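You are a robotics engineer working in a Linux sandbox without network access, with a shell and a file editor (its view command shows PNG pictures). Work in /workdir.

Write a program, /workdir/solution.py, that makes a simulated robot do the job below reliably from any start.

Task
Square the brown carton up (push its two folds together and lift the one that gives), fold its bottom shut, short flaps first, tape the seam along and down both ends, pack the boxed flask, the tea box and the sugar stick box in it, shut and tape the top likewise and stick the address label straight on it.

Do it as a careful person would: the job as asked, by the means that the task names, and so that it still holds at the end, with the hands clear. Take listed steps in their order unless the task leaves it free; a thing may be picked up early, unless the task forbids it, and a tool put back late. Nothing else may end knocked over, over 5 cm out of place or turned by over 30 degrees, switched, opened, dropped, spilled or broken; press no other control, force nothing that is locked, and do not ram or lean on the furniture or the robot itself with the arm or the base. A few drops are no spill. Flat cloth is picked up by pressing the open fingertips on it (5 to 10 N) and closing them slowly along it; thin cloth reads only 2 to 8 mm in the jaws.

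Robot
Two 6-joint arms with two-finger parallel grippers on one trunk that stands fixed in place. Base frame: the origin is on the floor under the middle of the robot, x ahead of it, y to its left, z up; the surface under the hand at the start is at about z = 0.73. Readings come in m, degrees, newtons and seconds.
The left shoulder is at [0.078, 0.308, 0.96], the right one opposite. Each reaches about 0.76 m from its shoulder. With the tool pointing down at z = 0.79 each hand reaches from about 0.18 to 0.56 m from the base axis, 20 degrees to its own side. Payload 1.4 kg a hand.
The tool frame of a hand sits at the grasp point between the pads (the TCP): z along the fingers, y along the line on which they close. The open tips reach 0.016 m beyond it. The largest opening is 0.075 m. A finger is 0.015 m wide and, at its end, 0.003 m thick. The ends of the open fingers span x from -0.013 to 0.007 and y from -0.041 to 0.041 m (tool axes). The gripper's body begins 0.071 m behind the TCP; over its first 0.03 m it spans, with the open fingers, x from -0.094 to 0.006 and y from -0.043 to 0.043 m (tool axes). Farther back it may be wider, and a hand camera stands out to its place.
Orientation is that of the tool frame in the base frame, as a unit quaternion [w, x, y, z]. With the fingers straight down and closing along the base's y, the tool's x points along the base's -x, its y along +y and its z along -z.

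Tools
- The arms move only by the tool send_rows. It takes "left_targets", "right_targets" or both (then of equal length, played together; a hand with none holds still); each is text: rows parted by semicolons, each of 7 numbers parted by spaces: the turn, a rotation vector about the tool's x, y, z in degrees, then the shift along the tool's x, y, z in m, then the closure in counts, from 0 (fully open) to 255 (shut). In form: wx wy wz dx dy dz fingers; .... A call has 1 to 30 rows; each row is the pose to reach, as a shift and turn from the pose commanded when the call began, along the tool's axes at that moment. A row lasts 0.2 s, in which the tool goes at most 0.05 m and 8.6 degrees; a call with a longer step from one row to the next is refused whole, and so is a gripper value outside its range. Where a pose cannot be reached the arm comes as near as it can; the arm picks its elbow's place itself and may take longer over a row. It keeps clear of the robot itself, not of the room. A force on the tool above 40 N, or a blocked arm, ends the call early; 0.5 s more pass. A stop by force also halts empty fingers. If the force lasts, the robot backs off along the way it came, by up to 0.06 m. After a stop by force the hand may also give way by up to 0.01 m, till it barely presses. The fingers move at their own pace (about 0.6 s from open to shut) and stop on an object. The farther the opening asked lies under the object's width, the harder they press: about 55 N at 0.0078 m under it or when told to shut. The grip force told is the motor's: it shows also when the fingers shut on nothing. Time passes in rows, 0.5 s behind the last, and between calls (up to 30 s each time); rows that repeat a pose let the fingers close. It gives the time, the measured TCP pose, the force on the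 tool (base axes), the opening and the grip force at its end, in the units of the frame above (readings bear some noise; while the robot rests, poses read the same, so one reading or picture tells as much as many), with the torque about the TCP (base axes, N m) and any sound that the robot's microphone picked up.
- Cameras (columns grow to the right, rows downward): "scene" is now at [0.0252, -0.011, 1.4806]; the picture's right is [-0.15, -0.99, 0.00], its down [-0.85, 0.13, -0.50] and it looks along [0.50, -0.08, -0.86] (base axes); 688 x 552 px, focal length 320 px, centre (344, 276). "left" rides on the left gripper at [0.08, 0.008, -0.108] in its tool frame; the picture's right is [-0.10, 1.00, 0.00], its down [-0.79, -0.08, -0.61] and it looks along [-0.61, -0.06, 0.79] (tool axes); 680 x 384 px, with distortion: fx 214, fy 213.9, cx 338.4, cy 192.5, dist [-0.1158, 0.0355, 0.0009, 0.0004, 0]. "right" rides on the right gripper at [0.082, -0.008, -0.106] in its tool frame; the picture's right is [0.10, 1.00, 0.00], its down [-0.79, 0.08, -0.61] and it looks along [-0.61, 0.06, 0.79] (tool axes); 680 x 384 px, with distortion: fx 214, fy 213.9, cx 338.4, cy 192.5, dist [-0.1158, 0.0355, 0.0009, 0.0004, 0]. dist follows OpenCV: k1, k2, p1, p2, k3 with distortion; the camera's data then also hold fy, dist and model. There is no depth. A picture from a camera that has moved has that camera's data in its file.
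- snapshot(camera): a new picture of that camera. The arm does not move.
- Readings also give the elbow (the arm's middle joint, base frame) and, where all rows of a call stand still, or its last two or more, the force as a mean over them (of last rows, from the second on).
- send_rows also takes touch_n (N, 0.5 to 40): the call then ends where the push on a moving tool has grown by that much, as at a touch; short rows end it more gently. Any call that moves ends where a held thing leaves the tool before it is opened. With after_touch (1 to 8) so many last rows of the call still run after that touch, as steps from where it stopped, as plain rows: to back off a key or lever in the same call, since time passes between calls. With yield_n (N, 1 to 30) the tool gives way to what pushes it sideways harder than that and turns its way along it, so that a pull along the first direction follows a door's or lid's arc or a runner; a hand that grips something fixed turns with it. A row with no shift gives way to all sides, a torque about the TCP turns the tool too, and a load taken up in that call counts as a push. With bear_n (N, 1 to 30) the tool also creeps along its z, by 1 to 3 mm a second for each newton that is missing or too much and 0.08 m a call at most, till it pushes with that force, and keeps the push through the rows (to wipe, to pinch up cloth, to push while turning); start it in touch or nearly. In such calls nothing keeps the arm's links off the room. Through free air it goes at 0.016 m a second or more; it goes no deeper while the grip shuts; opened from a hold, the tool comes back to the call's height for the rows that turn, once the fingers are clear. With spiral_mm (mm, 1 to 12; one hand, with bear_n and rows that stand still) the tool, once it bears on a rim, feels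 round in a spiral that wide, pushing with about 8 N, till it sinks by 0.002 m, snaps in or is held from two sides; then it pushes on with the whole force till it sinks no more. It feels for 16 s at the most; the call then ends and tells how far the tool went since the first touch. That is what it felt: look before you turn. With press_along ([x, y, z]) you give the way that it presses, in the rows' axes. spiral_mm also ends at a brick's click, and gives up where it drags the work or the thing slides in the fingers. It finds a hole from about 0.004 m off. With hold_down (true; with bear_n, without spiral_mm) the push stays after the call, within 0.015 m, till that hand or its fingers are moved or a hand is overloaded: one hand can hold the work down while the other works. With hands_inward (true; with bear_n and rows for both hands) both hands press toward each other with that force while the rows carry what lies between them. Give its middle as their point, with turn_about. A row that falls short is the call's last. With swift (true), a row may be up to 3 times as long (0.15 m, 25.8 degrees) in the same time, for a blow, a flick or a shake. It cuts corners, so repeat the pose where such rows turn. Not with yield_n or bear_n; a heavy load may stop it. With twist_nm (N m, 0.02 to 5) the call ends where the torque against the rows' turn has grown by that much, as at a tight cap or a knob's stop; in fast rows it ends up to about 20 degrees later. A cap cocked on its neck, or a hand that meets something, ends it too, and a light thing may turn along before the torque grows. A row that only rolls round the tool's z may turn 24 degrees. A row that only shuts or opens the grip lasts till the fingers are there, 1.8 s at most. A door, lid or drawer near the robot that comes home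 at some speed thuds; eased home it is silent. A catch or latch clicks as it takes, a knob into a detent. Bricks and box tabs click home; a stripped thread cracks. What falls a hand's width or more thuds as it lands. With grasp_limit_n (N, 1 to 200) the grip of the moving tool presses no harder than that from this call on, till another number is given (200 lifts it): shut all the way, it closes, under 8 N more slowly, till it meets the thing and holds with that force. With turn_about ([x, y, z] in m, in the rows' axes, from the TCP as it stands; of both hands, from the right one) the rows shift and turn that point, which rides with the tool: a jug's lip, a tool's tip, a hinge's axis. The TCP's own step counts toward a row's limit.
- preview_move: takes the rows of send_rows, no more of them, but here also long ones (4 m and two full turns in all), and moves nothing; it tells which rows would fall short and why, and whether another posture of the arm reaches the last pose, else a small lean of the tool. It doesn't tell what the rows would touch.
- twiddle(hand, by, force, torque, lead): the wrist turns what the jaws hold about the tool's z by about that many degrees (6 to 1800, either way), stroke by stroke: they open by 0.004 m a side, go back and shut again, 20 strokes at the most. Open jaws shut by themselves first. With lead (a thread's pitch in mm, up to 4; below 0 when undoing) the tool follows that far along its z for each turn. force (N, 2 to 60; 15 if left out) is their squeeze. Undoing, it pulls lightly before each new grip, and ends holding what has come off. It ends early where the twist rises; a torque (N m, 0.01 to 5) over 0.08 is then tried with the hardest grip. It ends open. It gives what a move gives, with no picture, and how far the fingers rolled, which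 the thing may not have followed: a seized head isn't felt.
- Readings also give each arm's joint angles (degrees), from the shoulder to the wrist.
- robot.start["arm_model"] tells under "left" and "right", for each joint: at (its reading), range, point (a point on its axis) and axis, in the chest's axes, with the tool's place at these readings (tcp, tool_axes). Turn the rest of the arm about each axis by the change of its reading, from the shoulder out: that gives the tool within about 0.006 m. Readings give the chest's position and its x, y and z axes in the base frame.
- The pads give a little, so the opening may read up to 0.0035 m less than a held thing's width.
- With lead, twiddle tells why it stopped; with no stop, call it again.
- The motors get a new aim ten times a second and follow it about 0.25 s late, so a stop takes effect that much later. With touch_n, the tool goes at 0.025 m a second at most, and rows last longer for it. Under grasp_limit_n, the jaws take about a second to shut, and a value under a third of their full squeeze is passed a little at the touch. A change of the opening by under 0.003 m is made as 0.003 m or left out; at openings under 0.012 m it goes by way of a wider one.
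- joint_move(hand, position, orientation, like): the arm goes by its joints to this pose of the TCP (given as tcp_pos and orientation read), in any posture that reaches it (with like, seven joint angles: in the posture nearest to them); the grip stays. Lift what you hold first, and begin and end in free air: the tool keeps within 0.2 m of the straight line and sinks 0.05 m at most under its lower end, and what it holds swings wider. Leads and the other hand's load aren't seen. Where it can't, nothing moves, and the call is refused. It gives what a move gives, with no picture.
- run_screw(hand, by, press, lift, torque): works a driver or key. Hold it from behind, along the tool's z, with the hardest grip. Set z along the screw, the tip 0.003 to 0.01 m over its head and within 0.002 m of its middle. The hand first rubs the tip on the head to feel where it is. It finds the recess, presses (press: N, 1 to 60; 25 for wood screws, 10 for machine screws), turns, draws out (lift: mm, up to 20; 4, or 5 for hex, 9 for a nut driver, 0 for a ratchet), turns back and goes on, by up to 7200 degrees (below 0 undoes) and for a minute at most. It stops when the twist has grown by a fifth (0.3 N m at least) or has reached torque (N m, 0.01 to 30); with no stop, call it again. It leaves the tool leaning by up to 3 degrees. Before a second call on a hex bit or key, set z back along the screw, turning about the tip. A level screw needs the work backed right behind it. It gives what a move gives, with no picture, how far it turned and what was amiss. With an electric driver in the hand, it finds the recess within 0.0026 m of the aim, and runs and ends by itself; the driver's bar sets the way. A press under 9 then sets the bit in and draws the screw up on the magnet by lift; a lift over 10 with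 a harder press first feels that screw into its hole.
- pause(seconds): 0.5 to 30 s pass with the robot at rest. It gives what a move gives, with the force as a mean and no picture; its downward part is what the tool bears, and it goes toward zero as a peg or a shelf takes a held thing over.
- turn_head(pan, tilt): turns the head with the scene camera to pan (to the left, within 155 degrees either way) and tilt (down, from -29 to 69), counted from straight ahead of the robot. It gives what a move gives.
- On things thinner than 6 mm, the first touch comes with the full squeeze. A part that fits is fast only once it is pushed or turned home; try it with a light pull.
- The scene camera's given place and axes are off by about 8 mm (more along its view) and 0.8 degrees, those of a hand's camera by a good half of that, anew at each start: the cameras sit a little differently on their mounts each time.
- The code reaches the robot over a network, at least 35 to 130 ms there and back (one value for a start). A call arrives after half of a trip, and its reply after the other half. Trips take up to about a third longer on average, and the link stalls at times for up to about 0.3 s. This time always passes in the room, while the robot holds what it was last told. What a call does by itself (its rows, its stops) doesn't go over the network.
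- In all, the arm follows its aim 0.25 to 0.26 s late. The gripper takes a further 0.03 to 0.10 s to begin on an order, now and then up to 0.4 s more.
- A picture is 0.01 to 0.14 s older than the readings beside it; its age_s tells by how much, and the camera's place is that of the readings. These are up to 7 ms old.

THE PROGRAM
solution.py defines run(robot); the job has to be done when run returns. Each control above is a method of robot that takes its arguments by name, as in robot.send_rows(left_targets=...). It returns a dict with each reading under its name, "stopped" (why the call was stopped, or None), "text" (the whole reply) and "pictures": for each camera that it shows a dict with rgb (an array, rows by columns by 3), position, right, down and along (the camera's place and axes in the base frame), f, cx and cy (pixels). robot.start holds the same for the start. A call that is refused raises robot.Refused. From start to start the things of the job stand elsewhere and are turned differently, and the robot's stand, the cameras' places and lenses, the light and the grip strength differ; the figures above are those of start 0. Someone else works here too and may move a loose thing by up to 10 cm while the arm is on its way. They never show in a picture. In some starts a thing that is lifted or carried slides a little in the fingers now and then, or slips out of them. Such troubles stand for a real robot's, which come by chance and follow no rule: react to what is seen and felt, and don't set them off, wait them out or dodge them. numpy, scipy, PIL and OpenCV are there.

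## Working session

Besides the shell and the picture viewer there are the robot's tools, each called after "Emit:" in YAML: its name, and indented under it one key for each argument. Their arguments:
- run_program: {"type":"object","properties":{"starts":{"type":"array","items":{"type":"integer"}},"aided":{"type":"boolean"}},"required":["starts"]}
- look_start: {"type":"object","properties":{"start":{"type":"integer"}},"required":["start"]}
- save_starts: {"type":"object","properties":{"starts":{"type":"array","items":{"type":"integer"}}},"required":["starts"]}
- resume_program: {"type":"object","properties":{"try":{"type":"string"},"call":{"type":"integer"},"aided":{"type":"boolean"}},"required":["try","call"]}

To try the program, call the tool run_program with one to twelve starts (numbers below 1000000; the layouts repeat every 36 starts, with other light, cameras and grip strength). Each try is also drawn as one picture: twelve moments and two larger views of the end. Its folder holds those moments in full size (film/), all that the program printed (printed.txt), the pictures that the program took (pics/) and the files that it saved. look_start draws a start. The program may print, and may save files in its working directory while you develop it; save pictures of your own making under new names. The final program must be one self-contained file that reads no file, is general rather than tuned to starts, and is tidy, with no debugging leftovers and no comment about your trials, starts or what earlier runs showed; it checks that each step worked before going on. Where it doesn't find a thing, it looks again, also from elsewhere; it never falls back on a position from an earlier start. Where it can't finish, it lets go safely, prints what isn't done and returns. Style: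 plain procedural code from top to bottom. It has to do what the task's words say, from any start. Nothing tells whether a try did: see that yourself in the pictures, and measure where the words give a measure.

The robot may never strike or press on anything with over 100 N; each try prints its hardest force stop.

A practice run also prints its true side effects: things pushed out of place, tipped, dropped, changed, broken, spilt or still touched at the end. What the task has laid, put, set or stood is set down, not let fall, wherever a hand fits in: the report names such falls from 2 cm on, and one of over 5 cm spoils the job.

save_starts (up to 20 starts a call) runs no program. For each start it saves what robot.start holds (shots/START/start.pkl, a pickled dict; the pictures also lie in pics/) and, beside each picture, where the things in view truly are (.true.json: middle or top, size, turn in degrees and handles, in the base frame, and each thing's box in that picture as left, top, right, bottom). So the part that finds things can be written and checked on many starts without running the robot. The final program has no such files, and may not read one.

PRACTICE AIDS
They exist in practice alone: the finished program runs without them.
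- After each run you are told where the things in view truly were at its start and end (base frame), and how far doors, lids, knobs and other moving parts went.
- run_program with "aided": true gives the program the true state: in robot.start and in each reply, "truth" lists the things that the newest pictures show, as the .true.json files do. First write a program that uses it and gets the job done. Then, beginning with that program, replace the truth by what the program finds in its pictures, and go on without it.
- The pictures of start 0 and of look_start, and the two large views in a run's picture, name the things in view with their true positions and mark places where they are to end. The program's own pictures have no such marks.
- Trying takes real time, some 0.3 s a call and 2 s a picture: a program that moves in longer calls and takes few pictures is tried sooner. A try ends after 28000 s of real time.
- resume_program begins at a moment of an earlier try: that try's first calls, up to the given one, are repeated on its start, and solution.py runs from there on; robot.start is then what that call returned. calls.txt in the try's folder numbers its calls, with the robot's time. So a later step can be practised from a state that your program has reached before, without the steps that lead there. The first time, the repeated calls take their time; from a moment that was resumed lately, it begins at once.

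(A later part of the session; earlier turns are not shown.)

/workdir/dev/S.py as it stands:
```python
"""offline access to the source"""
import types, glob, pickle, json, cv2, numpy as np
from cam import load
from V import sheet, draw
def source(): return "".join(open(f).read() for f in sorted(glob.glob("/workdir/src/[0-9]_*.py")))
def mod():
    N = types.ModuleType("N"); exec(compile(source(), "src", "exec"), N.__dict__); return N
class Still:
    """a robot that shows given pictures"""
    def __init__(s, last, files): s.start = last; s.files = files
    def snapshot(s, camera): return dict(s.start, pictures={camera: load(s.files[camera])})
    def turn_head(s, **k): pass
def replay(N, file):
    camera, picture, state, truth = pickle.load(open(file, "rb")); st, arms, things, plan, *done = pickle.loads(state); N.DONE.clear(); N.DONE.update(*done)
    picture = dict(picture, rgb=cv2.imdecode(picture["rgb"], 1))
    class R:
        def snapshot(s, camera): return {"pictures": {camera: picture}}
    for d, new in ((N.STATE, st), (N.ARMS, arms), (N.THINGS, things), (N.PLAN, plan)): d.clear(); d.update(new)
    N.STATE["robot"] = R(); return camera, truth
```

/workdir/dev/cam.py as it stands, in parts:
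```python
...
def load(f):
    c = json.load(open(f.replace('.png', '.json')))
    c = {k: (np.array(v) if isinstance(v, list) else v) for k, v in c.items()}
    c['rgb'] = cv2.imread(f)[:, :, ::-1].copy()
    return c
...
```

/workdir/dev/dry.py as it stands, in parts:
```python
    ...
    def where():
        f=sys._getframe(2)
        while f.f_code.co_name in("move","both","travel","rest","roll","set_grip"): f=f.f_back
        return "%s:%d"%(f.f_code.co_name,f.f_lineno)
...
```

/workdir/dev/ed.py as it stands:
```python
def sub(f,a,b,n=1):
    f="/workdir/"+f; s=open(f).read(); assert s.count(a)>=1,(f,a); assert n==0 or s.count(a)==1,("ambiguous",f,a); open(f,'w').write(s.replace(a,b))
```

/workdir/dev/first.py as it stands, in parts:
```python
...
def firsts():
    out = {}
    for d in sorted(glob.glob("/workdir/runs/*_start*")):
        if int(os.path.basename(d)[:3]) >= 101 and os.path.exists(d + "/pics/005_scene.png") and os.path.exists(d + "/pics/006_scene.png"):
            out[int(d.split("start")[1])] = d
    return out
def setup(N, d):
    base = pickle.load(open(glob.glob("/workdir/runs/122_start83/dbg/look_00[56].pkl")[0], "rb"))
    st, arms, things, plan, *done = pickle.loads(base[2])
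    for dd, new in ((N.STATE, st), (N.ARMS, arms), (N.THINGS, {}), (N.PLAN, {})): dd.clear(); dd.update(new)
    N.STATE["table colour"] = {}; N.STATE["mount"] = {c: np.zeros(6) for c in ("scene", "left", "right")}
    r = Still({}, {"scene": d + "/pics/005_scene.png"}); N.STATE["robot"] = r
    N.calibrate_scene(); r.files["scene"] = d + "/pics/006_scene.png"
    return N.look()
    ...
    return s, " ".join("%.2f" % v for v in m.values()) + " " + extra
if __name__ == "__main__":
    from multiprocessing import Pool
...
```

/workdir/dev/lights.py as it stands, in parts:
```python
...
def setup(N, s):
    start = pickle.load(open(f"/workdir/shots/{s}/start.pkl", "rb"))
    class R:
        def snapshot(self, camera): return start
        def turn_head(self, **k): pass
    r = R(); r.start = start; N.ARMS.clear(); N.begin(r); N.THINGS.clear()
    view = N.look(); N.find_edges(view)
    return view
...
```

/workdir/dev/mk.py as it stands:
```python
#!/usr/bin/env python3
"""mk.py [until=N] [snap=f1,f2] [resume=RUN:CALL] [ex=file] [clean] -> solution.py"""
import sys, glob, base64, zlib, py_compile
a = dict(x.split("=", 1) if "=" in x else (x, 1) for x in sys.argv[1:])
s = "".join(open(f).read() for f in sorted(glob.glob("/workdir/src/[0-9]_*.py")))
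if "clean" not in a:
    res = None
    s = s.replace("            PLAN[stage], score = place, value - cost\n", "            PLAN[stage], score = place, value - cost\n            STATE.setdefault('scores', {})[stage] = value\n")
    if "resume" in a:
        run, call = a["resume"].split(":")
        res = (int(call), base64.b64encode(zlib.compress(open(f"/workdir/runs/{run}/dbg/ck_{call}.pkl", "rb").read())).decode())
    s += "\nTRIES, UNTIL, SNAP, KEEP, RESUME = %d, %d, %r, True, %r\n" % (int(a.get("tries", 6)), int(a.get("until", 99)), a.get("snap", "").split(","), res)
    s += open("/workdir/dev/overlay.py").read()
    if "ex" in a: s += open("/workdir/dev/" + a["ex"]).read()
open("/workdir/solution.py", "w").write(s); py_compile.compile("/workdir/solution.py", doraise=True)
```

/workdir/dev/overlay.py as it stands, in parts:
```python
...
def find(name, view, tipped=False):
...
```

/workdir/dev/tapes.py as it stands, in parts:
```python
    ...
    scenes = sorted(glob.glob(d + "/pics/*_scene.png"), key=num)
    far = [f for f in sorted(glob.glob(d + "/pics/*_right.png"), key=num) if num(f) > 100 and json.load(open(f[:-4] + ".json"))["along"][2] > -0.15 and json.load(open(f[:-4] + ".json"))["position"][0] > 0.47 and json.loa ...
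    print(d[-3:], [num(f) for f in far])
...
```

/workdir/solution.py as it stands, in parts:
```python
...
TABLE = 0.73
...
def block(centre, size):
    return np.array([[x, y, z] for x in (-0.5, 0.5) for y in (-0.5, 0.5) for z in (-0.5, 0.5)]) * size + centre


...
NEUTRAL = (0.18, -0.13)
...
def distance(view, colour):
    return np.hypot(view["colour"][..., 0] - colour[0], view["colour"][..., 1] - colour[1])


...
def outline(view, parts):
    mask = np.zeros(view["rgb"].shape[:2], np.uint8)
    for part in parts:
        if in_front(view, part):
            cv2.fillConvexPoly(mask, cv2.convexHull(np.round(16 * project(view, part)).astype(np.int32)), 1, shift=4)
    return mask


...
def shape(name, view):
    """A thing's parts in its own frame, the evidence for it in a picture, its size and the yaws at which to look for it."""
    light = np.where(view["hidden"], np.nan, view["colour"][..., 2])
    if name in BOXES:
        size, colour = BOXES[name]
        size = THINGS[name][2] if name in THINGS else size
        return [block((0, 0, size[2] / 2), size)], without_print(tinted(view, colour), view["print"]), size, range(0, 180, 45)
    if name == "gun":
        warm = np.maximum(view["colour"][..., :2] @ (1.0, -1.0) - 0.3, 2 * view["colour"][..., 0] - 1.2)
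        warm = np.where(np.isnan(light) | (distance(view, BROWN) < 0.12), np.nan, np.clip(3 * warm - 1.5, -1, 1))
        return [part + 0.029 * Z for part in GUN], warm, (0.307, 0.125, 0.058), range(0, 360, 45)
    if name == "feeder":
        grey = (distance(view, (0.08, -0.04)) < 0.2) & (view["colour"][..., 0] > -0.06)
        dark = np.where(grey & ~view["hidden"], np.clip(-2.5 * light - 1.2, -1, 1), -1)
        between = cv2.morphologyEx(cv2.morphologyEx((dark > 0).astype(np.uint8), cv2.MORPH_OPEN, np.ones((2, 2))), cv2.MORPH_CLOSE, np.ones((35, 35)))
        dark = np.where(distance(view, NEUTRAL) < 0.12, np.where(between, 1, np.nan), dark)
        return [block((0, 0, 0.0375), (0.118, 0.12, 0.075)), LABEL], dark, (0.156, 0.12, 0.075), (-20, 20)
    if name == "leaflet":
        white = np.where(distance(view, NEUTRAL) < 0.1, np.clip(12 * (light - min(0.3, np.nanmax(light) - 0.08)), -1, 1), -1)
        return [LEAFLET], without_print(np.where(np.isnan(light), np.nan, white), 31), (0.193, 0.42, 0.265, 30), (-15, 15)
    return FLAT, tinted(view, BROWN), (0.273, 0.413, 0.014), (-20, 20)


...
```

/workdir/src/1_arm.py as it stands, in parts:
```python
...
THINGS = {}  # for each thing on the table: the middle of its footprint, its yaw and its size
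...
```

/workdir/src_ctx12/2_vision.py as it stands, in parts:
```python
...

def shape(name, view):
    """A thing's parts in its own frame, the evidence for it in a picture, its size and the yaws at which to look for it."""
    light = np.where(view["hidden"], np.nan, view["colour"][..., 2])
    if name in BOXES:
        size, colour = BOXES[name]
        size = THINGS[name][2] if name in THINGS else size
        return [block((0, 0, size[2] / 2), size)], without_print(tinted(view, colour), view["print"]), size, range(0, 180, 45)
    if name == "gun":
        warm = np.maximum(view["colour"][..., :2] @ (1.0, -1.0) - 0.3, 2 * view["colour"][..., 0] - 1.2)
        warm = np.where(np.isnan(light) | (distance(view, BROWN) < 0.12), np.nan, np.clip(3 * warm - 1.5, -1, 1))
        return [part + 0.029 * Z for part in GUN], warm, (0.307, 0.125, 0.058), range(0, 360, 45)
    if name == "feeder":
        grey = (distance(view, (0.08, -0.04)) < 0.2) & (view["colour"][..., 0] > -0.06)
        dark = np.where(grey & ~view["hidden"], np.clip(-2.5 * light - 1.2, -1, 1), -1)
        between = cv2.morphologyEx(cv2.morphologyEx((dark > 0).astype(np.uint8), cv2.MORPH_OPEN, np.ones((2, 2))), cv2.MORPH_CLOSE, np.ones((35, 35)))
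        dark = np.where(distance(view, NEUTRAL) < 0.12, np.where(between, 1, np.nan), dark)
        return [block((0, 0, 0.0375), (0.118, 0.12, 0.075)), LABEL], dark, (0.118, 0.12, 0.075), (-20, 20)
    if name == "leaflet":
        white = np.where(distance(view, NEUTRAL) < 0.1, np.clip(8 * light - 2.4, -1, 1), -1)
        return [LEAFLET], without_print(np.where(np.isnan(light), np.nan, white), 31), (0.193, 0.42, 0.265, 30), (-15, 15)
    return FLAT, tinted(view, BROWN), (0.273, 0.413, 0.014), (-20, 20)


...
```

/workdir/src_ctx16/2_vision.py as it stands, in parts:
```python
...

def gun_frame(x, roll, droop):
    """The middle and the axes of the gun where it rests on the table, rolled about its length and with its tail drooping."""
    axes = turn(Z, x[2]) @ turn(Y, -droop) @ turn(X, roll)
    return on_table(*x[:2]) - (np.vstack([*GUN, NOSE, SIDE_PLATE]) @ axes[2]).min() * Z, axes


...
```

```bash
cd /workdir && cp -r src src_ctx22 && cp solution.py solution_run128.py.bak && cd dev && grep -n "white = np.where" ../src/*.py && python3 - <<'E'
from ed import sub
import glob
f=[f for f in glob.glob("/workdir/src/*.py") if "white = np.where" in open(f).read()][0]
sub(f,'''        white = np.where(distance(view, NEUTRAL) < 0.1, np.clip(12 * (light - min(0.3, np.nanmax(light) - 0.08)), -1, 1), -1)
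''','''        grey = (distance(view, NEUTRAL) < 0.1) & ~view["hidden"]
        at_back = light[grey & (outline(view, [block((0.87, -0.2, TABLE + 0.13), (0.3, 0.7, 0.26))]) > 0)]
        white = np.where(grey, np.clip(12 * (light - np.percentile(np.r_[at_back, 0], 95) + 0.15), -1, 1), -1)
''')
E
python3 lights.py /tmp/l1.pkl; python3 first.py
```

```text
../src/2_vision.py:244:        white = np.where(distance(view, NEUTRAL) < 0.1, np.clip(12 * (light - min(0.3, np.nanmax(light) - 0.08)), -1, 1), -1)
1 1 0.79 0.78 0.77 0.87 0.84 0.66 0.57 lab 0.94 at [ 0.785 -0.087] 12 paper [ 0.2  -0.15  0.43] wall 0.12
3 3 0.79 0.69 0.79 0.87 0.81 0.64 0.00 lab 0.94 
7 7 0.70 0.66 0.77 0.83 0.00 0.63 0.55 lab 0.93 at [ 0.758 -0.068] -0 paper [ 0.2  -0.15  0.4 ] wall 0.12
11 2063 0.77 0.69 0.79 0.92 0.00 0.62 0.00 lab 0.94 
12 12 0.79 0.79 0.81 0.91 0.80 0.71 0.67 lab 0.90 at [ 0.835 -0.205] -2 paper [ 0.19 -0.15  0.43] wall 0.12
14 2030 0.81 0.75 0.77 0.88 0.85 0.00 0.61  at [ 0.763 -0.057] 3 paper [ 0.19 -0.15  0.39] wall 0.11
18 2034 0.76 0.57 0.76 0.91 0.78 0.65 0.60 lab 0.91 at [ 0.877 -0.258] -3 paper [ 0.19 -0.15  0.42] wall 0.15
23 2039 0.82 0.77 0.80 0.88 0.86 0.78 0.57 lab 0.92 at [ 0.791 -0.07 ] -6 paper [ 0.19 -0.16  0.44] wall 0.14
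24 2076 0.76 0.80 0.80 0.92 0.81 0.65 0.00 lab 0.92 
25 25 0.75 0.71 0.79 0.88 0.85 0.60 0.00 lab 0.93 
25 2005 0.67 0.74 0.71 0.88 0.82 0.00 0.00  
25 2077 0.79 0.73 0.79 0.91 0.82 0.00 0.00  
33 33 0.76 0.65 0.79 0.82 0.87 0.71 0.62 lab 0.93 at [ 0.863 -0.165] -6 paper [ 0.2  -0.16  0.44] wall 0.15
33 2013 0.74 0.62 0.77 0.79 0.88 0.69 0.62 lab 0.95 at [ 0.845 -0.204] -6 paper [ 0.19 -0.15  0.44] wall 0.13
33 2049 0.78 0.68 0.79 0.81 0.82 0.72 0.64 lab 0.94 at [ 0.827 -0.185] -6 paper [ 0.2  -0.15  0.4 ] wall 0.09
flask [0.57 0.62 0.66 0.74 0.78]
tea [0.   0.   0.   0.68 0.74]
sugar [0.69 0.71 0.74 0.76 0.78]
flat [0.79 0.81 0.82 0.86 0.89]
gun [0.   0.   0.   0.   0.82]
feeder [0.   0.   0.   0.57 0.67]
leaflet [0.   0.   0.41 0.75 0.8 ]
0 144 0.77 0.74 0.77 0.93 0.83 0.73 0.85 at [ 0.834 -0.302] -1 paper [ 0.19 -0.16  0.43] wall 0.13
1 145 0.77 0.78 0.78 0.86 0.83 0.66 0.83 at [ 0.806 -0.124] 11 paper [ 0.2  -0.14  0.44] wall 0.15
2 146 0.79 0.80 0.79 0.91 0.83 0.71 0.00 
3 147 0.78 0.75 0.77 0.89 0.82 0.70 0.82 at [ 0.809 -0.284] 2 paper [ 0.19 -0.15  0.41] wall 0.08
4 148 0.80 0.82 0.78 0.90 0.81 0.74 0.76 at [ 0.772 -0.338] 5 paper [ 0.19 -0.15  0.4 ] wall 0.11
5 149 0.84 0.78 0.78 0.92 0.85 0.81 0.74 at [ 0.887 -0.143] 1 paper [ 0.19 -0.15  0.48] wall 0.14
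6 150 0.74 0.73 0.77 0.90 0.79 0.73 0.79 at [ 0.949 -0.242] 0 paper [ 0.19 -0.15  0.38] wall 0.07
7 151 0.79 0.74 0.80 0.89 0.82 0.71 0.74 at [ 0.777 -0.131] 0 paper [ 0.19 -0.15  0.44] wall 0.09
13 121 0.79 0.82 0.80 0.92 0.84 0.63 0.84 at [ 0.773 -0.298] -0 paper [ 0.2  -0.15  0.44] wall 0.14
15 123 0.78 0.72 0.62 0.82 0.79 0.70 0.82 at [ 0.883 -0.213] -0 paper [ 0.16 -0.08  0.28] wall 0.07
18 126 0.78 0.72 0.81 0.92 0.78 0.67 0.70 at [ 0.861 -0.275] -2 paper [ 0.19 -0.15  0.44] wall 0.12
23 131 0.79 0.82 0.79 0.87 0.83 0.73 0.72 at [ 0.767 -0.133] -7 paper [ 0.19 -0.15  0.48] wall 0.13
24 132 0.82 0.84 0.76 0.91 0.82 0.56 0.80 at [ 0.792 -0.246] -5 paper [ 0.21 -0.16  0.43] wall 0.09
25 133 0.77 0.70 0.80 0.89 0.80 0.72 0.82 at [ 0.759 -0.239] 12 paper [ 0.19 -0.15  0.42] wall 0.11
26 134 0.81 0.78 0.78 0.92 0.82 0.71 0.79 at [ 0.776 -0.261] 6 paper [ 0.19 -0.15  0.41] wall 0.09
27 135 0.78 0.75 0.77 0.87 0.80 0.69 0.83 at [ 0.823 -0.198] -2 paper [ 0.19 -0.14  0.43] wall 0.1
28 136 0.81 0.72 0.75 0.91 0.83 0.70 0.76 at [ 0.945 -0.305] -4 paper [ 0.19 -0.13  0.42] wall 0.12
29 137 0.81 0.76 0.75 0.90 0.80 0.71 0.80 at [ 0.819 -0.25 ] -0 paper [ 0.19 -0.15  0.42] wall 0.1
30 138 0.64 0.71 0.77 0.90 0.82 0.73 0.82 at [ 0.873 -0.351] -1 paper [ 0.19 -0.15  0.44] wall 0.14
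31 139 0.77 0.81 0.76 0.89 0.81 0.70 0.72 at [ 0.81  -0.316] -7 paper [ 0.18 -0.13  0.36] wall 0.06
32 140 0.84 0.77 0.79 0.91 0.84 0.67 0.80 at [ 0.871 -0.35 ] -0 paper [ 0.2  -0.14  0.4 ] wall 0.09
33 141 0.83 0.75 0.80 0.87 0.84 0.74 0.67 at [ 0.862 -0.203] -7 paper [ 0.2  -0.15  0.43] wall 0.11
34 142 0.76 0.73 0.77 0.90 0.79 0.73 0.85 at [ 0.757 -0.161] -14 paper [ 0.19 -0.14  0.45] wall 0.12
35 143 0.81 0.73 0.75 0.87 0.78 0.67 0.77 at [ 0.868 -0.238] -1 paper [ 0.2  -0.15  0.42] wall 0.11Traceback (most recent call last):
  File "<stdin>", line 4, in <module>
  File "/workdir/dev/ed.py", line 2, in sub
    f="/workdir/"+f; s=open(f).read(); assert s.count(a)>=1,(f,a); assert n==0 or s.count(a)==1,("ambiguous",f,a); open(f,'w').write(s.replace(a,b))
                       ~~~~^^^
FileNotFoundError: [Errno 2] No such file or directory: '/workdir//workdir/src/2_vision.py'
```

```bash
cd /workdir && python3 - <<'E'
import cv2,numpy as np
ims=[]
for s in (3,2063,2076,25,2005,2077):
    im=cv2.imread(f"shots/{s}/pics/000_scene.png")[:360]; cv2.putText(im,str(s),(5,25),0,0.8,(0,255,255),2); ims.append(im)
cv2.imwrite("v/lf.png",np.vstack([np.hstack(ims[i:i+2]) for i in (0,2,4)]))
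E
```

```text
(no output)
```

View /workdir/v/lf.png

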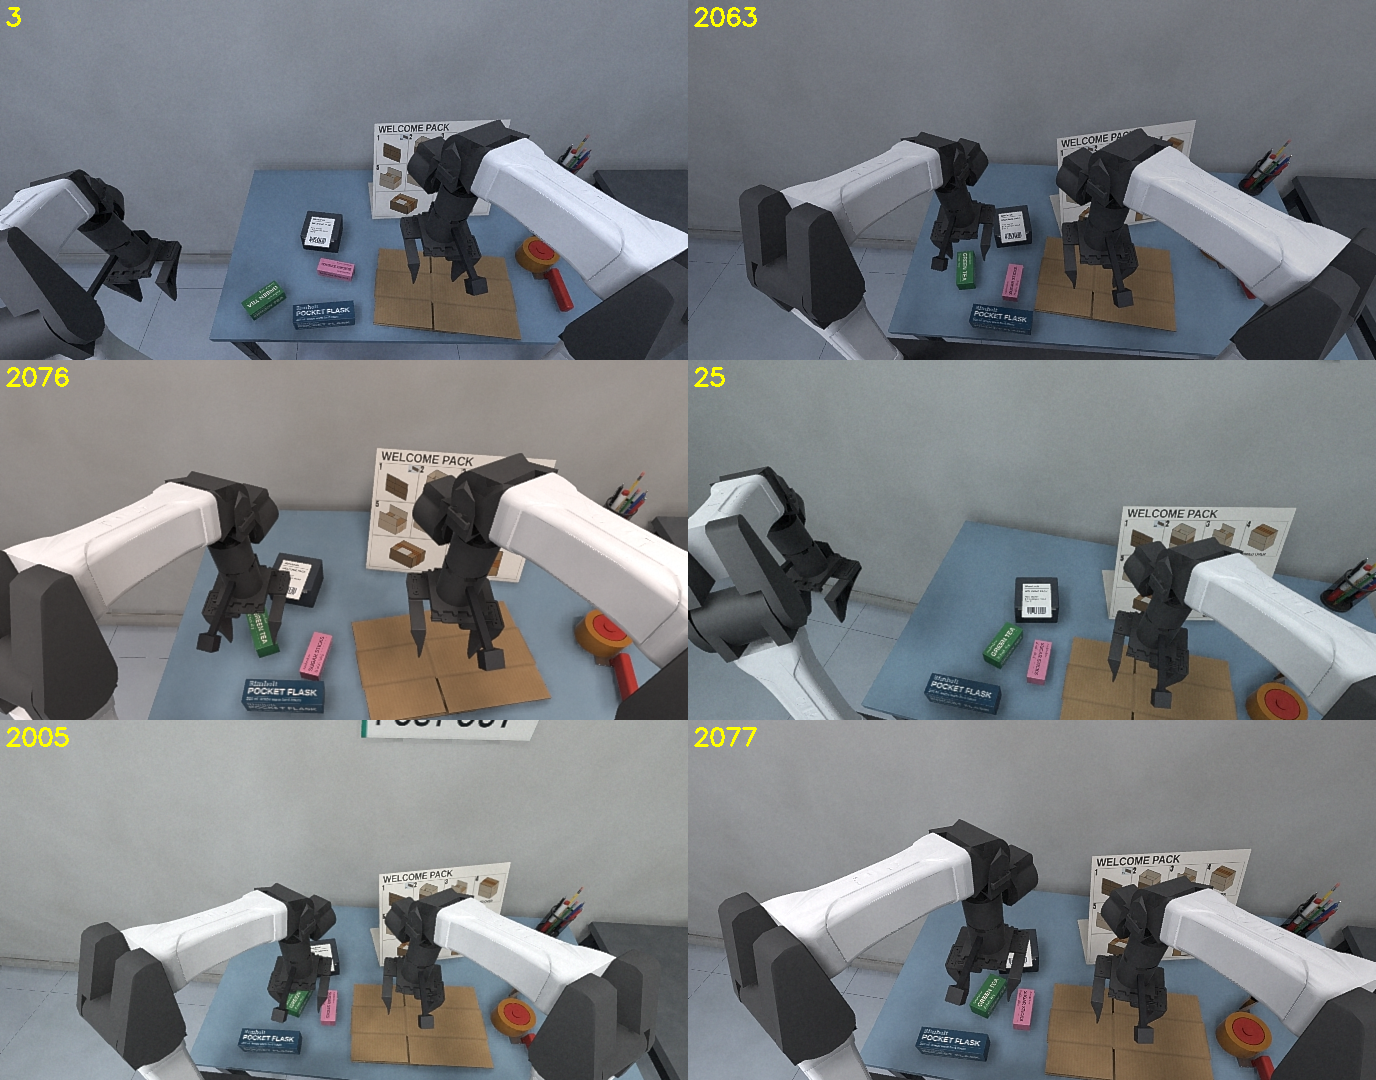

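```bash
cd /workdir/dev && python3 - <<'E'
from ed import sub
sub("src/2_vision.py",'''        white = np.where(distance(view, NEUTRAL) < 0.1, np.clip(12 * (light - min(0.3, np.nanmax(light) - 0.08)), -1, 1), -1)
''','''        grey = (distance(view, NEUTRAL) < 0.1) & ~view["hidden"]
        at_back = light[grey & (outline(view, [block((0.87, -0.2, TABLE + 0.13), (0.3, 0.7, 0.26))]) > 0)]
        white = np.where(grey, np.clip(12 * (light - np.percentile(np.r_[at_back, 0], 95) + 0.15), -1, 1), -1)
''')
E
python3 lights.py /tmp/l1.pkl; python3 first.py
```

```text
1 1 0.79 0.78 0.77 0.87 0.84 0.66 0.57 lab 0.94 at [ 0.785 -0.088] 12 paper [ 0.2  -0.15  0.43] wall 0.12
3 3 0.79 0.69 0.79 0.87 0.81 0.64 0.00 lab 0.94 
7 7 0.70 0.66 0.77 0.83 0.00 0.63 0.54 lab 0.93 at [ 0.758 -0.068] -0 paper [ 0.2  -0.15  0.4 ] wall 0.12
9 2061 0.72 0.67 0.78 0.88 0.82 0.72 0.00 lab 0.88 
11 2063 0.77 0.69 0.79 0.92 0.00 0.62 0.00 lab 0.94 
12 12 0.79 0.79 0.81 0.91 0.80 0.71 0.65 lab 0.90 at [ 0.835 -0.206] -2 paper [ 0.19 -0.15  0.43] wall 0.12
12 2028 0.82 0.81 0.82 0.90 0.86 0.72 0.66 lab 0.92 at [ 0.828 -0.21 ] -0 paper [ 0.2  -0.15  0.45] wall 0.15
14 2030 0.81 0.75 0.77 0.88 0.85 0.00 0.61  at [ 0.763 -0.057] 3 paper [ 0.19 -0.15  0.39] wall 0.11
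18 2034 0.76 0.57 0.76 0.91 0.78 0.65 0.59 lab 0.91 at [ 0.876 -0.258] -3 paper [ 0.19 -0.15  0.42] wall 0.15
23 2003 0.74 0.00 0.76 0.80 0.00 0.00 0.00  
23 2039 0.82 0.77 0.80 0.88 0.86 0.78 0.00 lab 0.92 
24 2040 0.80 0.85 0.79 0.93 0.00 0.75 0.00 lab 0.88 
24 2076 0.76 0.80 0.80 0.92 0.81 0.65 0.00 lab 0.92 
25 25 0.75 0.71 0.79 0.88 0.85 0.60 0.00 lab 0.93 
25 2005 0.67 0.74 0.71 0.88 0.82 0.00 0.00  
25 2077 0.79 0.73 0.79 0.91 0.82 0.00 0.00  
26 2006 0.73 0.72 0.79 0.90 0.00 0.00 0.00  
33 33 0.76 0.65 0.79 0.82 0.87 0.71 0.61 lab 0.93 at [ 0.862 -0.17 ] -6 paper [ 0.2  -0.16  0.44] wall 0.14
33 2013 0.74 0.62 0.77 0.79 0.88 0.69 0.60 lab 0.95 at [ 0.845 -0.203] -6 paper [ 0.19 -0.15  0.44] wall 0.13
33 2049 0.78 0.68 0.79 0.81 0.82 0.72 0.65 lab 0.94 at [ 0.827 -0.185] -6 paper [ 0.2  -0.15  0.4 ] wall 0.09
flask [0.57 0.62 0.66 0.74 0.78]
tea [0.   0.   0.   0.68 0.74]
sugar [0.69 0.71 0.74 0.76 0.78]
flat [0.79 0.81 0.82 0.86 0.89]
gun [0.   0.   0.   0.   0.82]
feeder [0.   0.   0.   0.57 0.67]
leaflet [0.   0.   0.   0.72 0.78]
0 144 0.77 0.74 0.77 0.93 0.83 0.73 0.84 at [ 0.833 -0.302] -1 paper [ 0.19 -0.16  0.43] wall 0.13
1 145 0.77 0.78 0.78 0.86 0.83 0.66 0.82 at [ 0.806 -0.124] 11 paper [ 0.2  -0.14  0.44] wall 0.15
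2 146 0.79 0.80 0.79 0.91 0.83 0.71 0.79 at [ 0.927 -0.302] -1 paper [ 0.19 -0.14  0.26] wall -0.13
3 147 0.78 0.75 0.77 0.89 0.82 0.70 0.84 at [ 0.809 -0.284] 2 paper [ 0.19 -0.15  0.41] wall 0.08
4 148 0.80 0.82 0.78 0.90 0.81 0.74 0.79 at [ 0.773 -0.338] 5 paper [ 0.19 -0.15  0.4 ] wall 0.11
5 149 0.84 0.78 0.78 0.92 0.85 0.81 0.74 at [ 0.886 -0.143] 1 paper [ 0.19 -0.15  0.48] wall 0.14
6 150 0.74 0.73 0.77 0.90 0.79 0.73 0.85 at [ 0.953 -0.242] -0 paper [ 0.19 -0.15  0.38] wall 0.07
7 151 0.79 0.74 0.80 0.89 0.82 0.71 0.73 at [ 0.777 -0.131] 0 paper [ 0.19 -0.15  0.44] wall 0.09
13 121 0.79 0.82 0.80 0.92 0.84 0.63 0.83 at [ 0.773 -0.298] 0 paper [ 0.2  -0.15  0.44] wall 0.14
15 123 0.78 0.72 0.62 0.82 0.79 0.70 0.84 at [ 0.884 -0.213] -1 paper [ 0.16 -0.08  0.28] wall 0.07
18 126 0.78 0.72 0.81 0.92 0.78 0.67 0.69 at [ 0.861 -0.275] -2 paper [ 0.19 -0.15  0.44] wall 0.12
23 131 0.79 0.82 0.79 0.87 0.83 0.73 0.70 at [ 0.767 -0.132] -7 paper [ 0.19 -0.15  0.48] wall 0.13
24 132 0.82 0.84 0.76 0.91 0.82 0.56 0.81 at [ 0.791 -0.246] -5 paper [ 0.21 -0.16  0.43] wall 0.09
25 133 0.77 0.70 0.80 0.89 0.80 0.72 0.82 at [ 0.759 -0.239] 12 paper [ 0.19 -0.15  0.42] wall 0.11
26 134 0.81 0.78 0.78 0.92 0.82 0.71 0.80 at [ 0.776 -0.261] 6 paper [ 0.19 -0.15  0.41] wall 0.09
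27 135 0.78 0.75 0.77 0.87 0.80 0.69 0.82 at [ 0.823 -0.198] -2 paper [ 0.19 -0.14  0.43] wall 0.1
28 136 0.81 0.72 0.75 0.91 0.83 0.70 0.76 at [ 0.944 -0.304] -3 paper [ 0.19 -0.13  0.42] wall 0.11
29 137 0.81 0.76 0.75 0.90 0.80 0.71 0.81 at [ 0.82  -0.251] -0 paper [ 0.19 -0.15  0.42] wall 0.1
30 138 0.64 0.71 0.77 0.90 0.82 0.73 0.80 at [ 0.872 -0.351] -0 paper [ 0.19 -0.15  0.44] wall 0.14
31 139 0.77 0.81 0.76 0.89 0.81 0.70 0.84 at [ 0.812 -0.316] -8 paper [ 0.18 -0.13  0.36] wall 0.06
32 140 0.84 0.77 0.79 0.91 0.84 0.67 0.82 at [ 0.872 -0.35 ] -0 paper [ 0.2  -0.14  0.4 ] wall 0.09
33 141 0.83 0.75 0.80 0.87 0.84 0.74 0.67 at [ 0.862 -0.203] -7 paper [ 0.2  -0.15  0.43] wall 0.11
34 142 0.76 0.73 0.77 0.90 0.79 0.73 0.82 at [ 0.757 -0.161] -14 paper [ 0.19 -0.14  0.45] wall 0.12
35 143 0.81 0.73 0.75 0.87 0.78 0.67 0.78 at [ 0.868 -0.238] -1 paper [ 0.2  -0.15  0.42] wall 0.11
```

```bash
cd /workdir/dev && python3 - <<'E'
from ed import sub
sub("src/2_vision.py",'''        at_back = light[grey & (outline(view, [block((0.87, -0.2, TABLE + 0.13), (0.3, 0.7, 0.26))]) > 0)]
        white = np.where(grey, np.clip(12 * (light - np.percentile(np.r_[at_back, 0], 95) + 0.15), -1, 1), -1)
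''','''        at_back = light[grey & (outline(view, [block((0.85, -0.2, TABLE + 0.16), (0, 0.7, 0.2))]) > 0)]
        white = np.where(grey, np.clip(12 * (light - np.percentile(np.r_[at_back, 0], 97) + 0.15), -1, 1), -1)
''')
E
python3 lights.py /tmp/l2.pkl; python3 first.py | cut -c1-75; python3 - <<'E'
import pickle,numpy as np
a={s:(m,t) for s,m,_,t in pickle.load(open("/tmp/l0.pkl","rb"))}; b={s:(m,t) for s,m,_,t in pickle.load(open("/tmp/l2.pkl","rb"))}
print([(s,np.round(a[s][1][0]-b[s][1][0],3)[:2].tolist()) for s in a if a[s][1] and b[s][1] and np.linalg.norm(a[s][1][0]-b[s][1][0])>0.008])
E
```

```text
0 2016 0.80 0.74 0.79 0.86 0.88 0.68 0.00 lab 0.95 
3 3 0.79 0.69 0.79 0.87 0.81 0.64 0.00 lab 0.94 
7 7 0.70 0.66 0.77 0.83 0.00 0.63 0.53 lab 0.93 at [ 0.758 -0.068] -0 paper [ 0.2  -0.15  0.4 ] wall 0.12
9 2061 0.72 0.67 0.78 0.88 0.82 0.72 0.00 lab 0.88 
11 2063 0.77 0.69 0.79 0.92 0.00 0.62 0.00 lab 0.94 
12 12 0.79 0.79 0.81 0.91 0.80 0.71 0.65 lab 0.90 at [ 0.834 -0.204] -2 paper [ 0.19 -0.15  0.43] wall 0.12
12 2028 0.82 0.81 0.82 0.90 0.86 0.72 0.66 lab 0.92 at [ 0.828 -0.209] -0 paper [ 0.2  -0.15  0.45] wall 0.15
14 2030 0.81 0.75 0.77 0.88 0.85 0.00 0.60  at [ 0.763 -0.057] 3 paper [ 0.19 -0.15  0.39] wall 0.11
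18 2034 0.76 0.57 0.76 0.91 0.78 0.65 0.59 lab 0.91 at [ 0.876 -0.258] -3 paper [ 0.19 -0.15  0.42] wall 0.15
23 2003 0.74 0.00 0.76 0.80 0.00 0.00 0.00  
23 2039 0.82 0.77 0.80 0.88 0.86 0.78 0.00 lab 0.92 
24 24 0.85 0.86 0.80 0.93 0.83 0.75 0.00 lab 0.93 
24 2040 0.80 0.85 0.79 0.93 0.00 0.75 0.00 lab 0.88 
24 2076 0.76 0.80 0.80 0.92 0.81 0.65 0.00 lab 0.92 
25 25 0.75 0.71 0.79 0.88 0.85 0.60 0.00 lab 0.93 
25 2005 0.67 0.74 0.71 0.88 0.82 0.00 0.00  
25 2077 0.79 0.73 0.79 0.91 0.82 0.00 0.00  
26 2006 0.73 0.72 0.79 0.90 0.00 0.00 0.00  
26 2078 0.82 0.76 0.79 0.91 0.58 0.63 0.00 lab 0.92 
33 33 0.76 0.65 0.79 0.82 0.87 0.71 0.61 lab 0.93 at [ 0.861 -0.175] -6 paper [ 0.2  -0.16  0.44] wall 0.14
33 2013 0.74 0.62 0.77 0.79 0.88 0.69 0.59 lab 0.95 at [ 0.844 -0.203] -6 paper [ 0.19 -0.15  0.44] wall 0.13
33 2049 0.78 0.68 0.79 0.81 0.82 0.72 0.64 lab 0.94 at [ 0.827 -0.185] -6 paper [ 0.2  -0.15  0.4 ] wall 0.09
flask [0.57 0.62 0.66 0.74 0.78]
tea [0.   0.   0.   0.68 0.74]
sugar [0.69 0.71 0.74 0.76 0.78]
flat [0.79 0.81 0.82 0.86 0.89]
gun [0.   0.   0.   0.   0.82]
feeder [0.   0.   0.   0.57 0.67]
leaflet [0.   0.   0.   0.7  0.78]
0 144 0.77 0.74 0.77 0.93 0.83 0.73 0.83 at [ 0.833 -0.302] -1 paper [ 0.19
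1 145 0.77 0.78 0.78 0.86 0.83 0.66 0.81 at [ 0.805 -0.124] 11 paper [ 0.2 
2 146 0.79 0.80 0.79 0.91 0.83 0.71 0.79 at [ 0.928 -0.302] -1 paper [ 0.19
3 147 0.78 0.75 0.77 0.89 0.82 0.70 0.83 at [ 0.809 -0.284] 2 paper [ 0.19 
4 148 0.80 0.82 0.78 0.90 0.81 0.74 0.77 at [ 0.772 -0.338] 5 paper [ 0.19 
5 149 0.84 0.78 0.78 0.92 0.85 0.81 0.74 at [ 0.886 -0.143] 1 paper [ 0.19 
6 150 0.74 0.73 0.77 0.90 0.79 0.73 0.86 at [ 0.953 -0.242] -0 paper [ 0.19
7 151 0.79 0.74 0.80 0.89 0.82 0.71 0.72 at [ 0.777 -0.131] 0 paper [ 0.19 
13 121 0.79 0.82 0.80 0.92 0.84 0.63 0.81 at [ 0.772 -0.298] 0 paper [ 0.2 
15 123 0.78 0.72 0.62 0.82 0.79 0.70 0.84 at [ 0.884 -0.213] -1 paper [ 0.1
18 126 0.78 0.72 0.81 0.92 0.78 0.67 0.69 at [ 0.861 -0.275] -2 paper [ 0.1
23 131 0.79 0.82 0.79 0.87 0.83 0.73 0.69 at [ 0.767 -0.132] -7 paper [ 0.1
24 132 0.82 0.84 0.76 0.91 0.82 0.56 0.80 at [ 0.791 -0.246] -5 paper [ 0.2
25 133 0.77 0.70 0.80 0.89 0.80 0.72 0.80 at [ 0.759 -0.239] 13 paper [ 0.1
26 134 0.81 0.78 0.78 0.92 0.82 0.71 0.79 at [ 0.776 -0.261] 6 paper [ 0.19
27 135 0.78 0.75 0.77 0.87 0.80 0.69 0.82 at [ 0.822 -0.198] -2 paper [ 0.1
28 136 0.81 0.72 0.75 0.91 0.83 0.70 0.76 at [ 0.937 -0.303] -2 paper [ 0.1
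29 137 0.81 0.76 0.75 0.90 0.80 0.71 0.80 at [ 0.819 -0.25 ] -0 paper [ 0.1
30 138 0.64 0.71 0.77 0.90 0.82 0.73 0.79 at [ 0.872 -0.351] -0 paper [ 0.1
31 139 0.77 0.81 0.76 0.89 0.81 0.70 0.83 at [ 0.811 -0.316] -8 paper [ 0.1
32 140 0.84 0.77 0.79 0.91 0.84 0.67 0.82 at [ 0.872 -0.35 ] -0 paper [ 0.2
33 141 0.83 0.75 0.80 0.87 0.84 0.74 0.67 at [ 0.862 -0.203] -7 paper [ 0.2
34 142 0.76 0.73 0.77 0.90 0.79 0.73 0.81 at [ 0.757 -0.161] -14 paper [ 0.
35 143 0.81 0.73 0.75 0.87 0.78 0.67 0.77 at [ 0.868 -0.238] -1 paper [ 0.2
[(1, [-0.01, 0.047]), (33, [0.002, 0.01])]
```

```bash
cd /workdir/dev && cat > sweep_lf.py <<'E'
import sys, os, types, pickle
from S import *
import first, lights
OPT=[(80,.13),(80,.16),(90,.15),(90,.18),(90,.21),(97,.21)]
def one(item):
    N=mod()
    view = lights.setup(N,item) if isinstance(item,int) else first.setup(N,item)
    out=[]
    for p,o in OPT:
        src=source(); a=src.index("def shape("); b=src.index("def gun_frame")
        exec(src[a:b].replace("97) + 0.15",f"{p}) + {o}"),N.__dict__)
        N.THINGS.pop("leaflet",None); out.append(N.find("leaflet",view))
    return out
if __name__=="__main__":
    from multiprocessing import Pool
    P=Pool(os.cpu_count()); np.set_printoptions(precision=2,linewidth=150)
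    F=first.firsts(); r=np.array(P.map(one,list(F.values()))); print(OPT); print(r.min(0),np.median(r,0)); print(r[list(F).index(146)],r[list(F).index(123)])
    r=np.array(P.map(one,sorted(int(d) for d in os.listdir("/workdir/shots")))); print((r==0).sum(0),np.percentile(r,15,axis=0),np.median(r,0))
E
time python3 sweep_lf.py
```

```text
[(80, 0.13), (80, 0.16), (90, 0.15), (90, 0.18), (90, 0.21), (97, 0.21)]
[0.67 0.67 0.67 0.68 0.   0.  ] [0.82 0.84 0.82 0.84 0.85 0.84]
[0.83 0.86 0.83 0.85 0.87 0.86] [0.86 0.83 0.84 0.79 0.   0.  ]
[8 9 9 7 7 6] [0.67 0.66 0.67 0.68 0.67 0.69] [0.8  0.82 0.8  0.82 0.83 0.83]
real	0m22.533s
user	0m43.658s
sys	0m0.725s
```

```bash
cd /workdir/dev && python3 - <<'E'
from ed import sub
sub("src/2_vision.py","97) + 0.15","80) + 0.15")
sub("dev/tapes.py",'["along"][2] > -0.15','["along"][2] > -0.3')
E
cd .. && python3 dev/tapes.py 128 | tail -12; python3 dev/unused.py; python3 dev/mk.py clean; diff solution.py solution_run128.py.bak
```

```text
140 [343, 546]
141 [269, 518]
142 [267, 497]
143 [333, 538]
144 [266, 467]
145 [293, 514]
146 []
147 [316, 533]
148 [268, 505]
149 [297, 505]
150 [261, 465]
151 [246, 447]
unused function run
undefined set()
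700,702c700
<         grey = (distance(view, NEUTRAL) < 0.1) & ~view["hidden"]
<         at_back = light[grey & (outline(view, [block((0.85, -0.2, TABLE + 0.16), (0, 0.7, 0.2))]) > 0)]
<         white = np.where(grey, np.clip(12 * (light - np.percentile(np.r_[at_back, 0], 80) + 0.15), -1, 1), -1)
---
>         white = np.where(distance(view, NEUTRAL) < 0.1, np.clip(12 * (light - min(0.3, np.nanmax(light) - 0.08)), -1, 1), -1)
```

View /workdir/v/tapes.png

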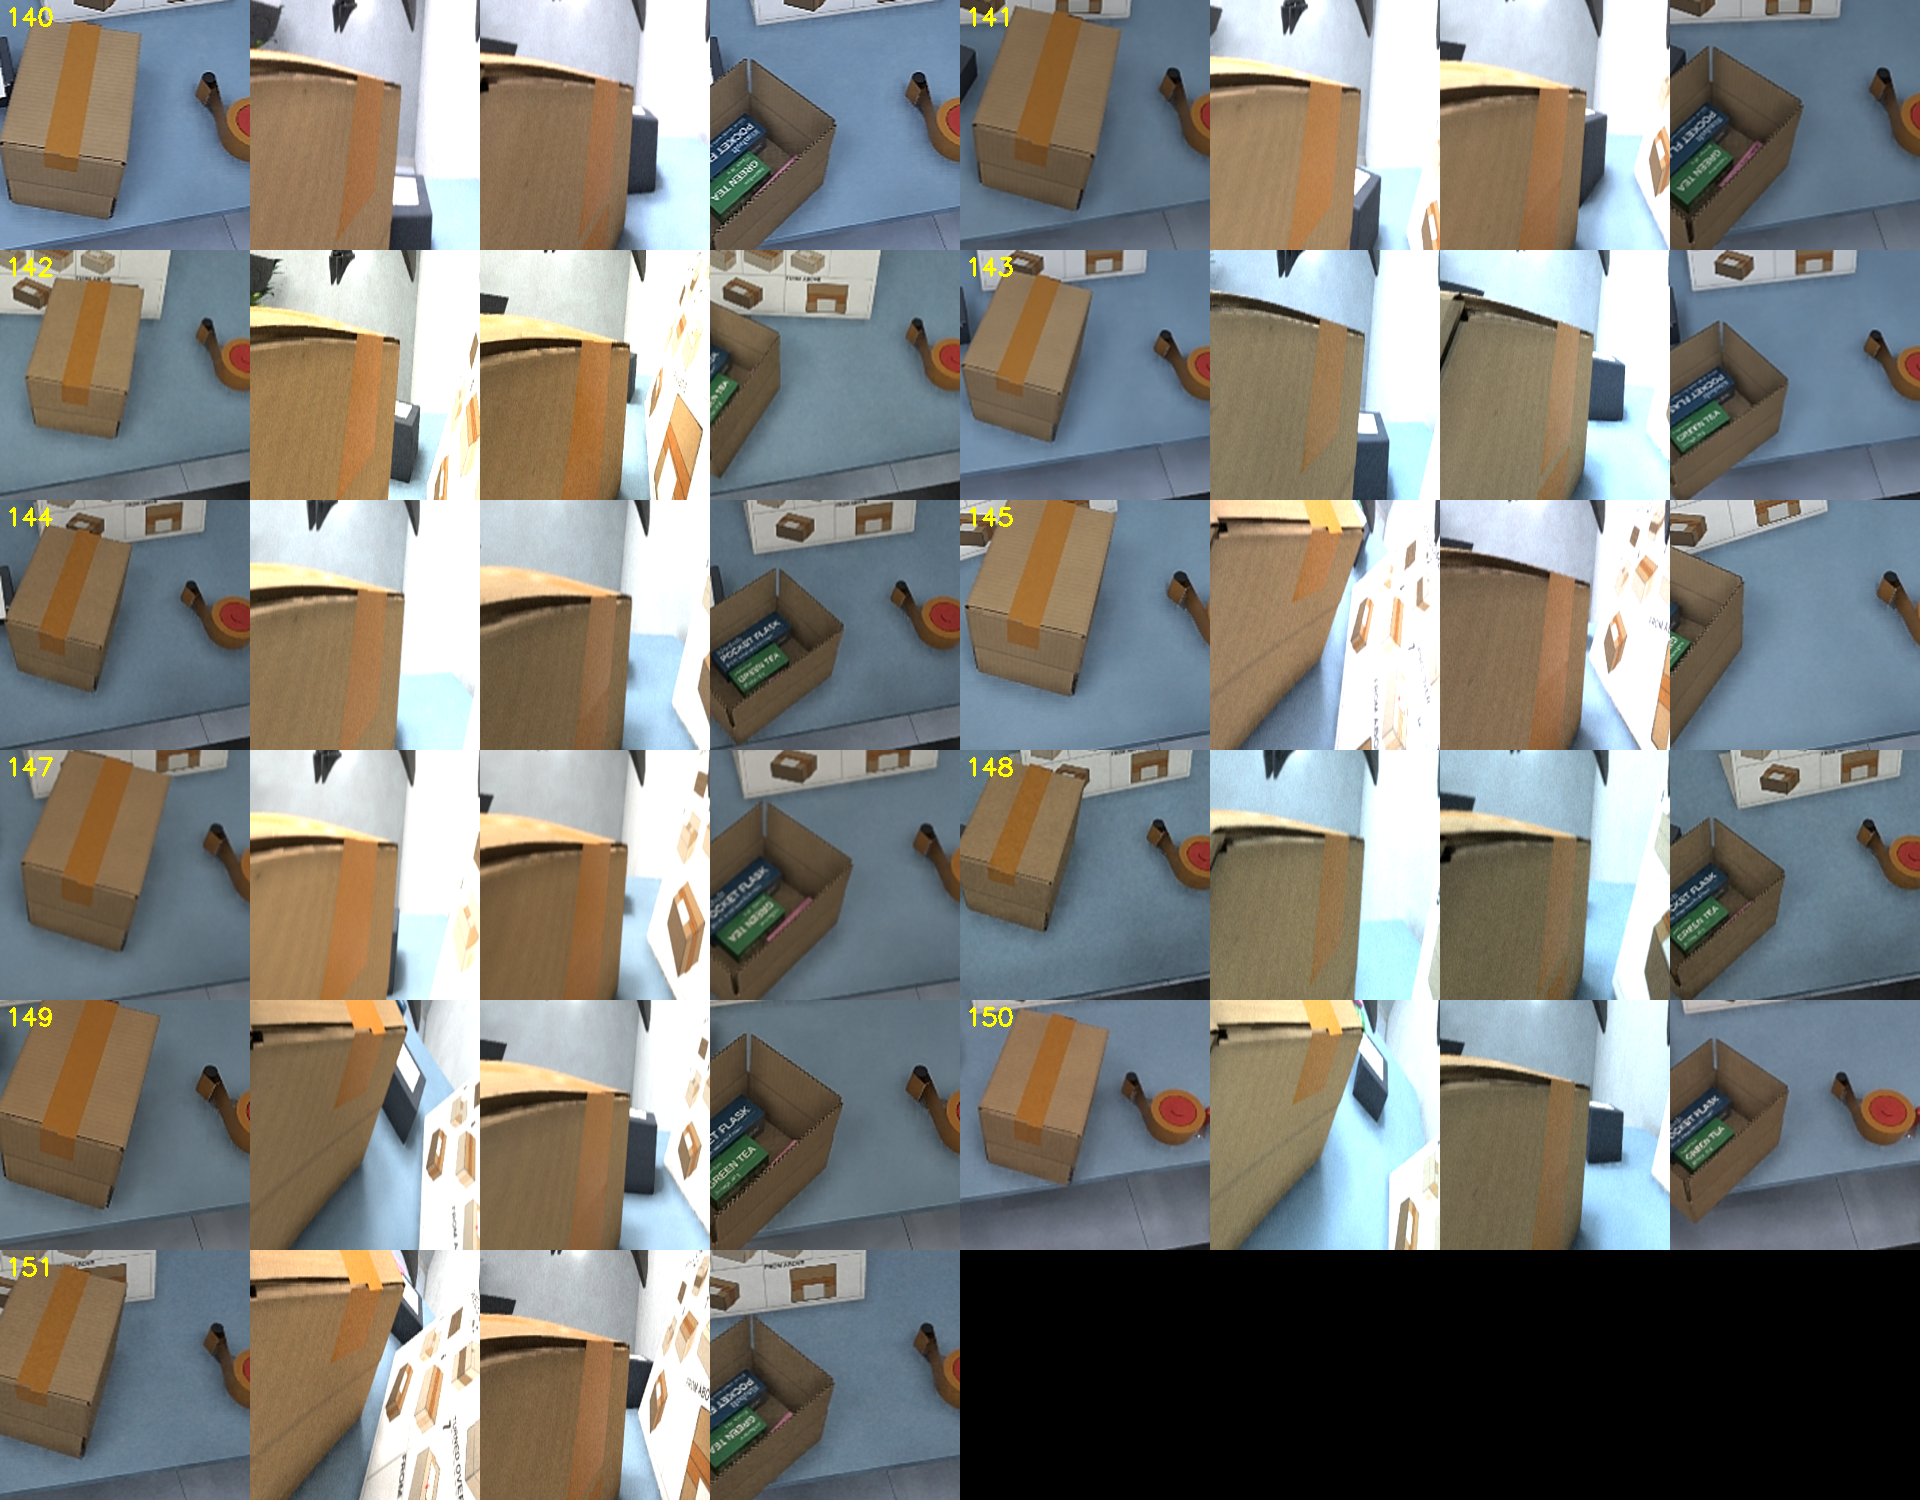

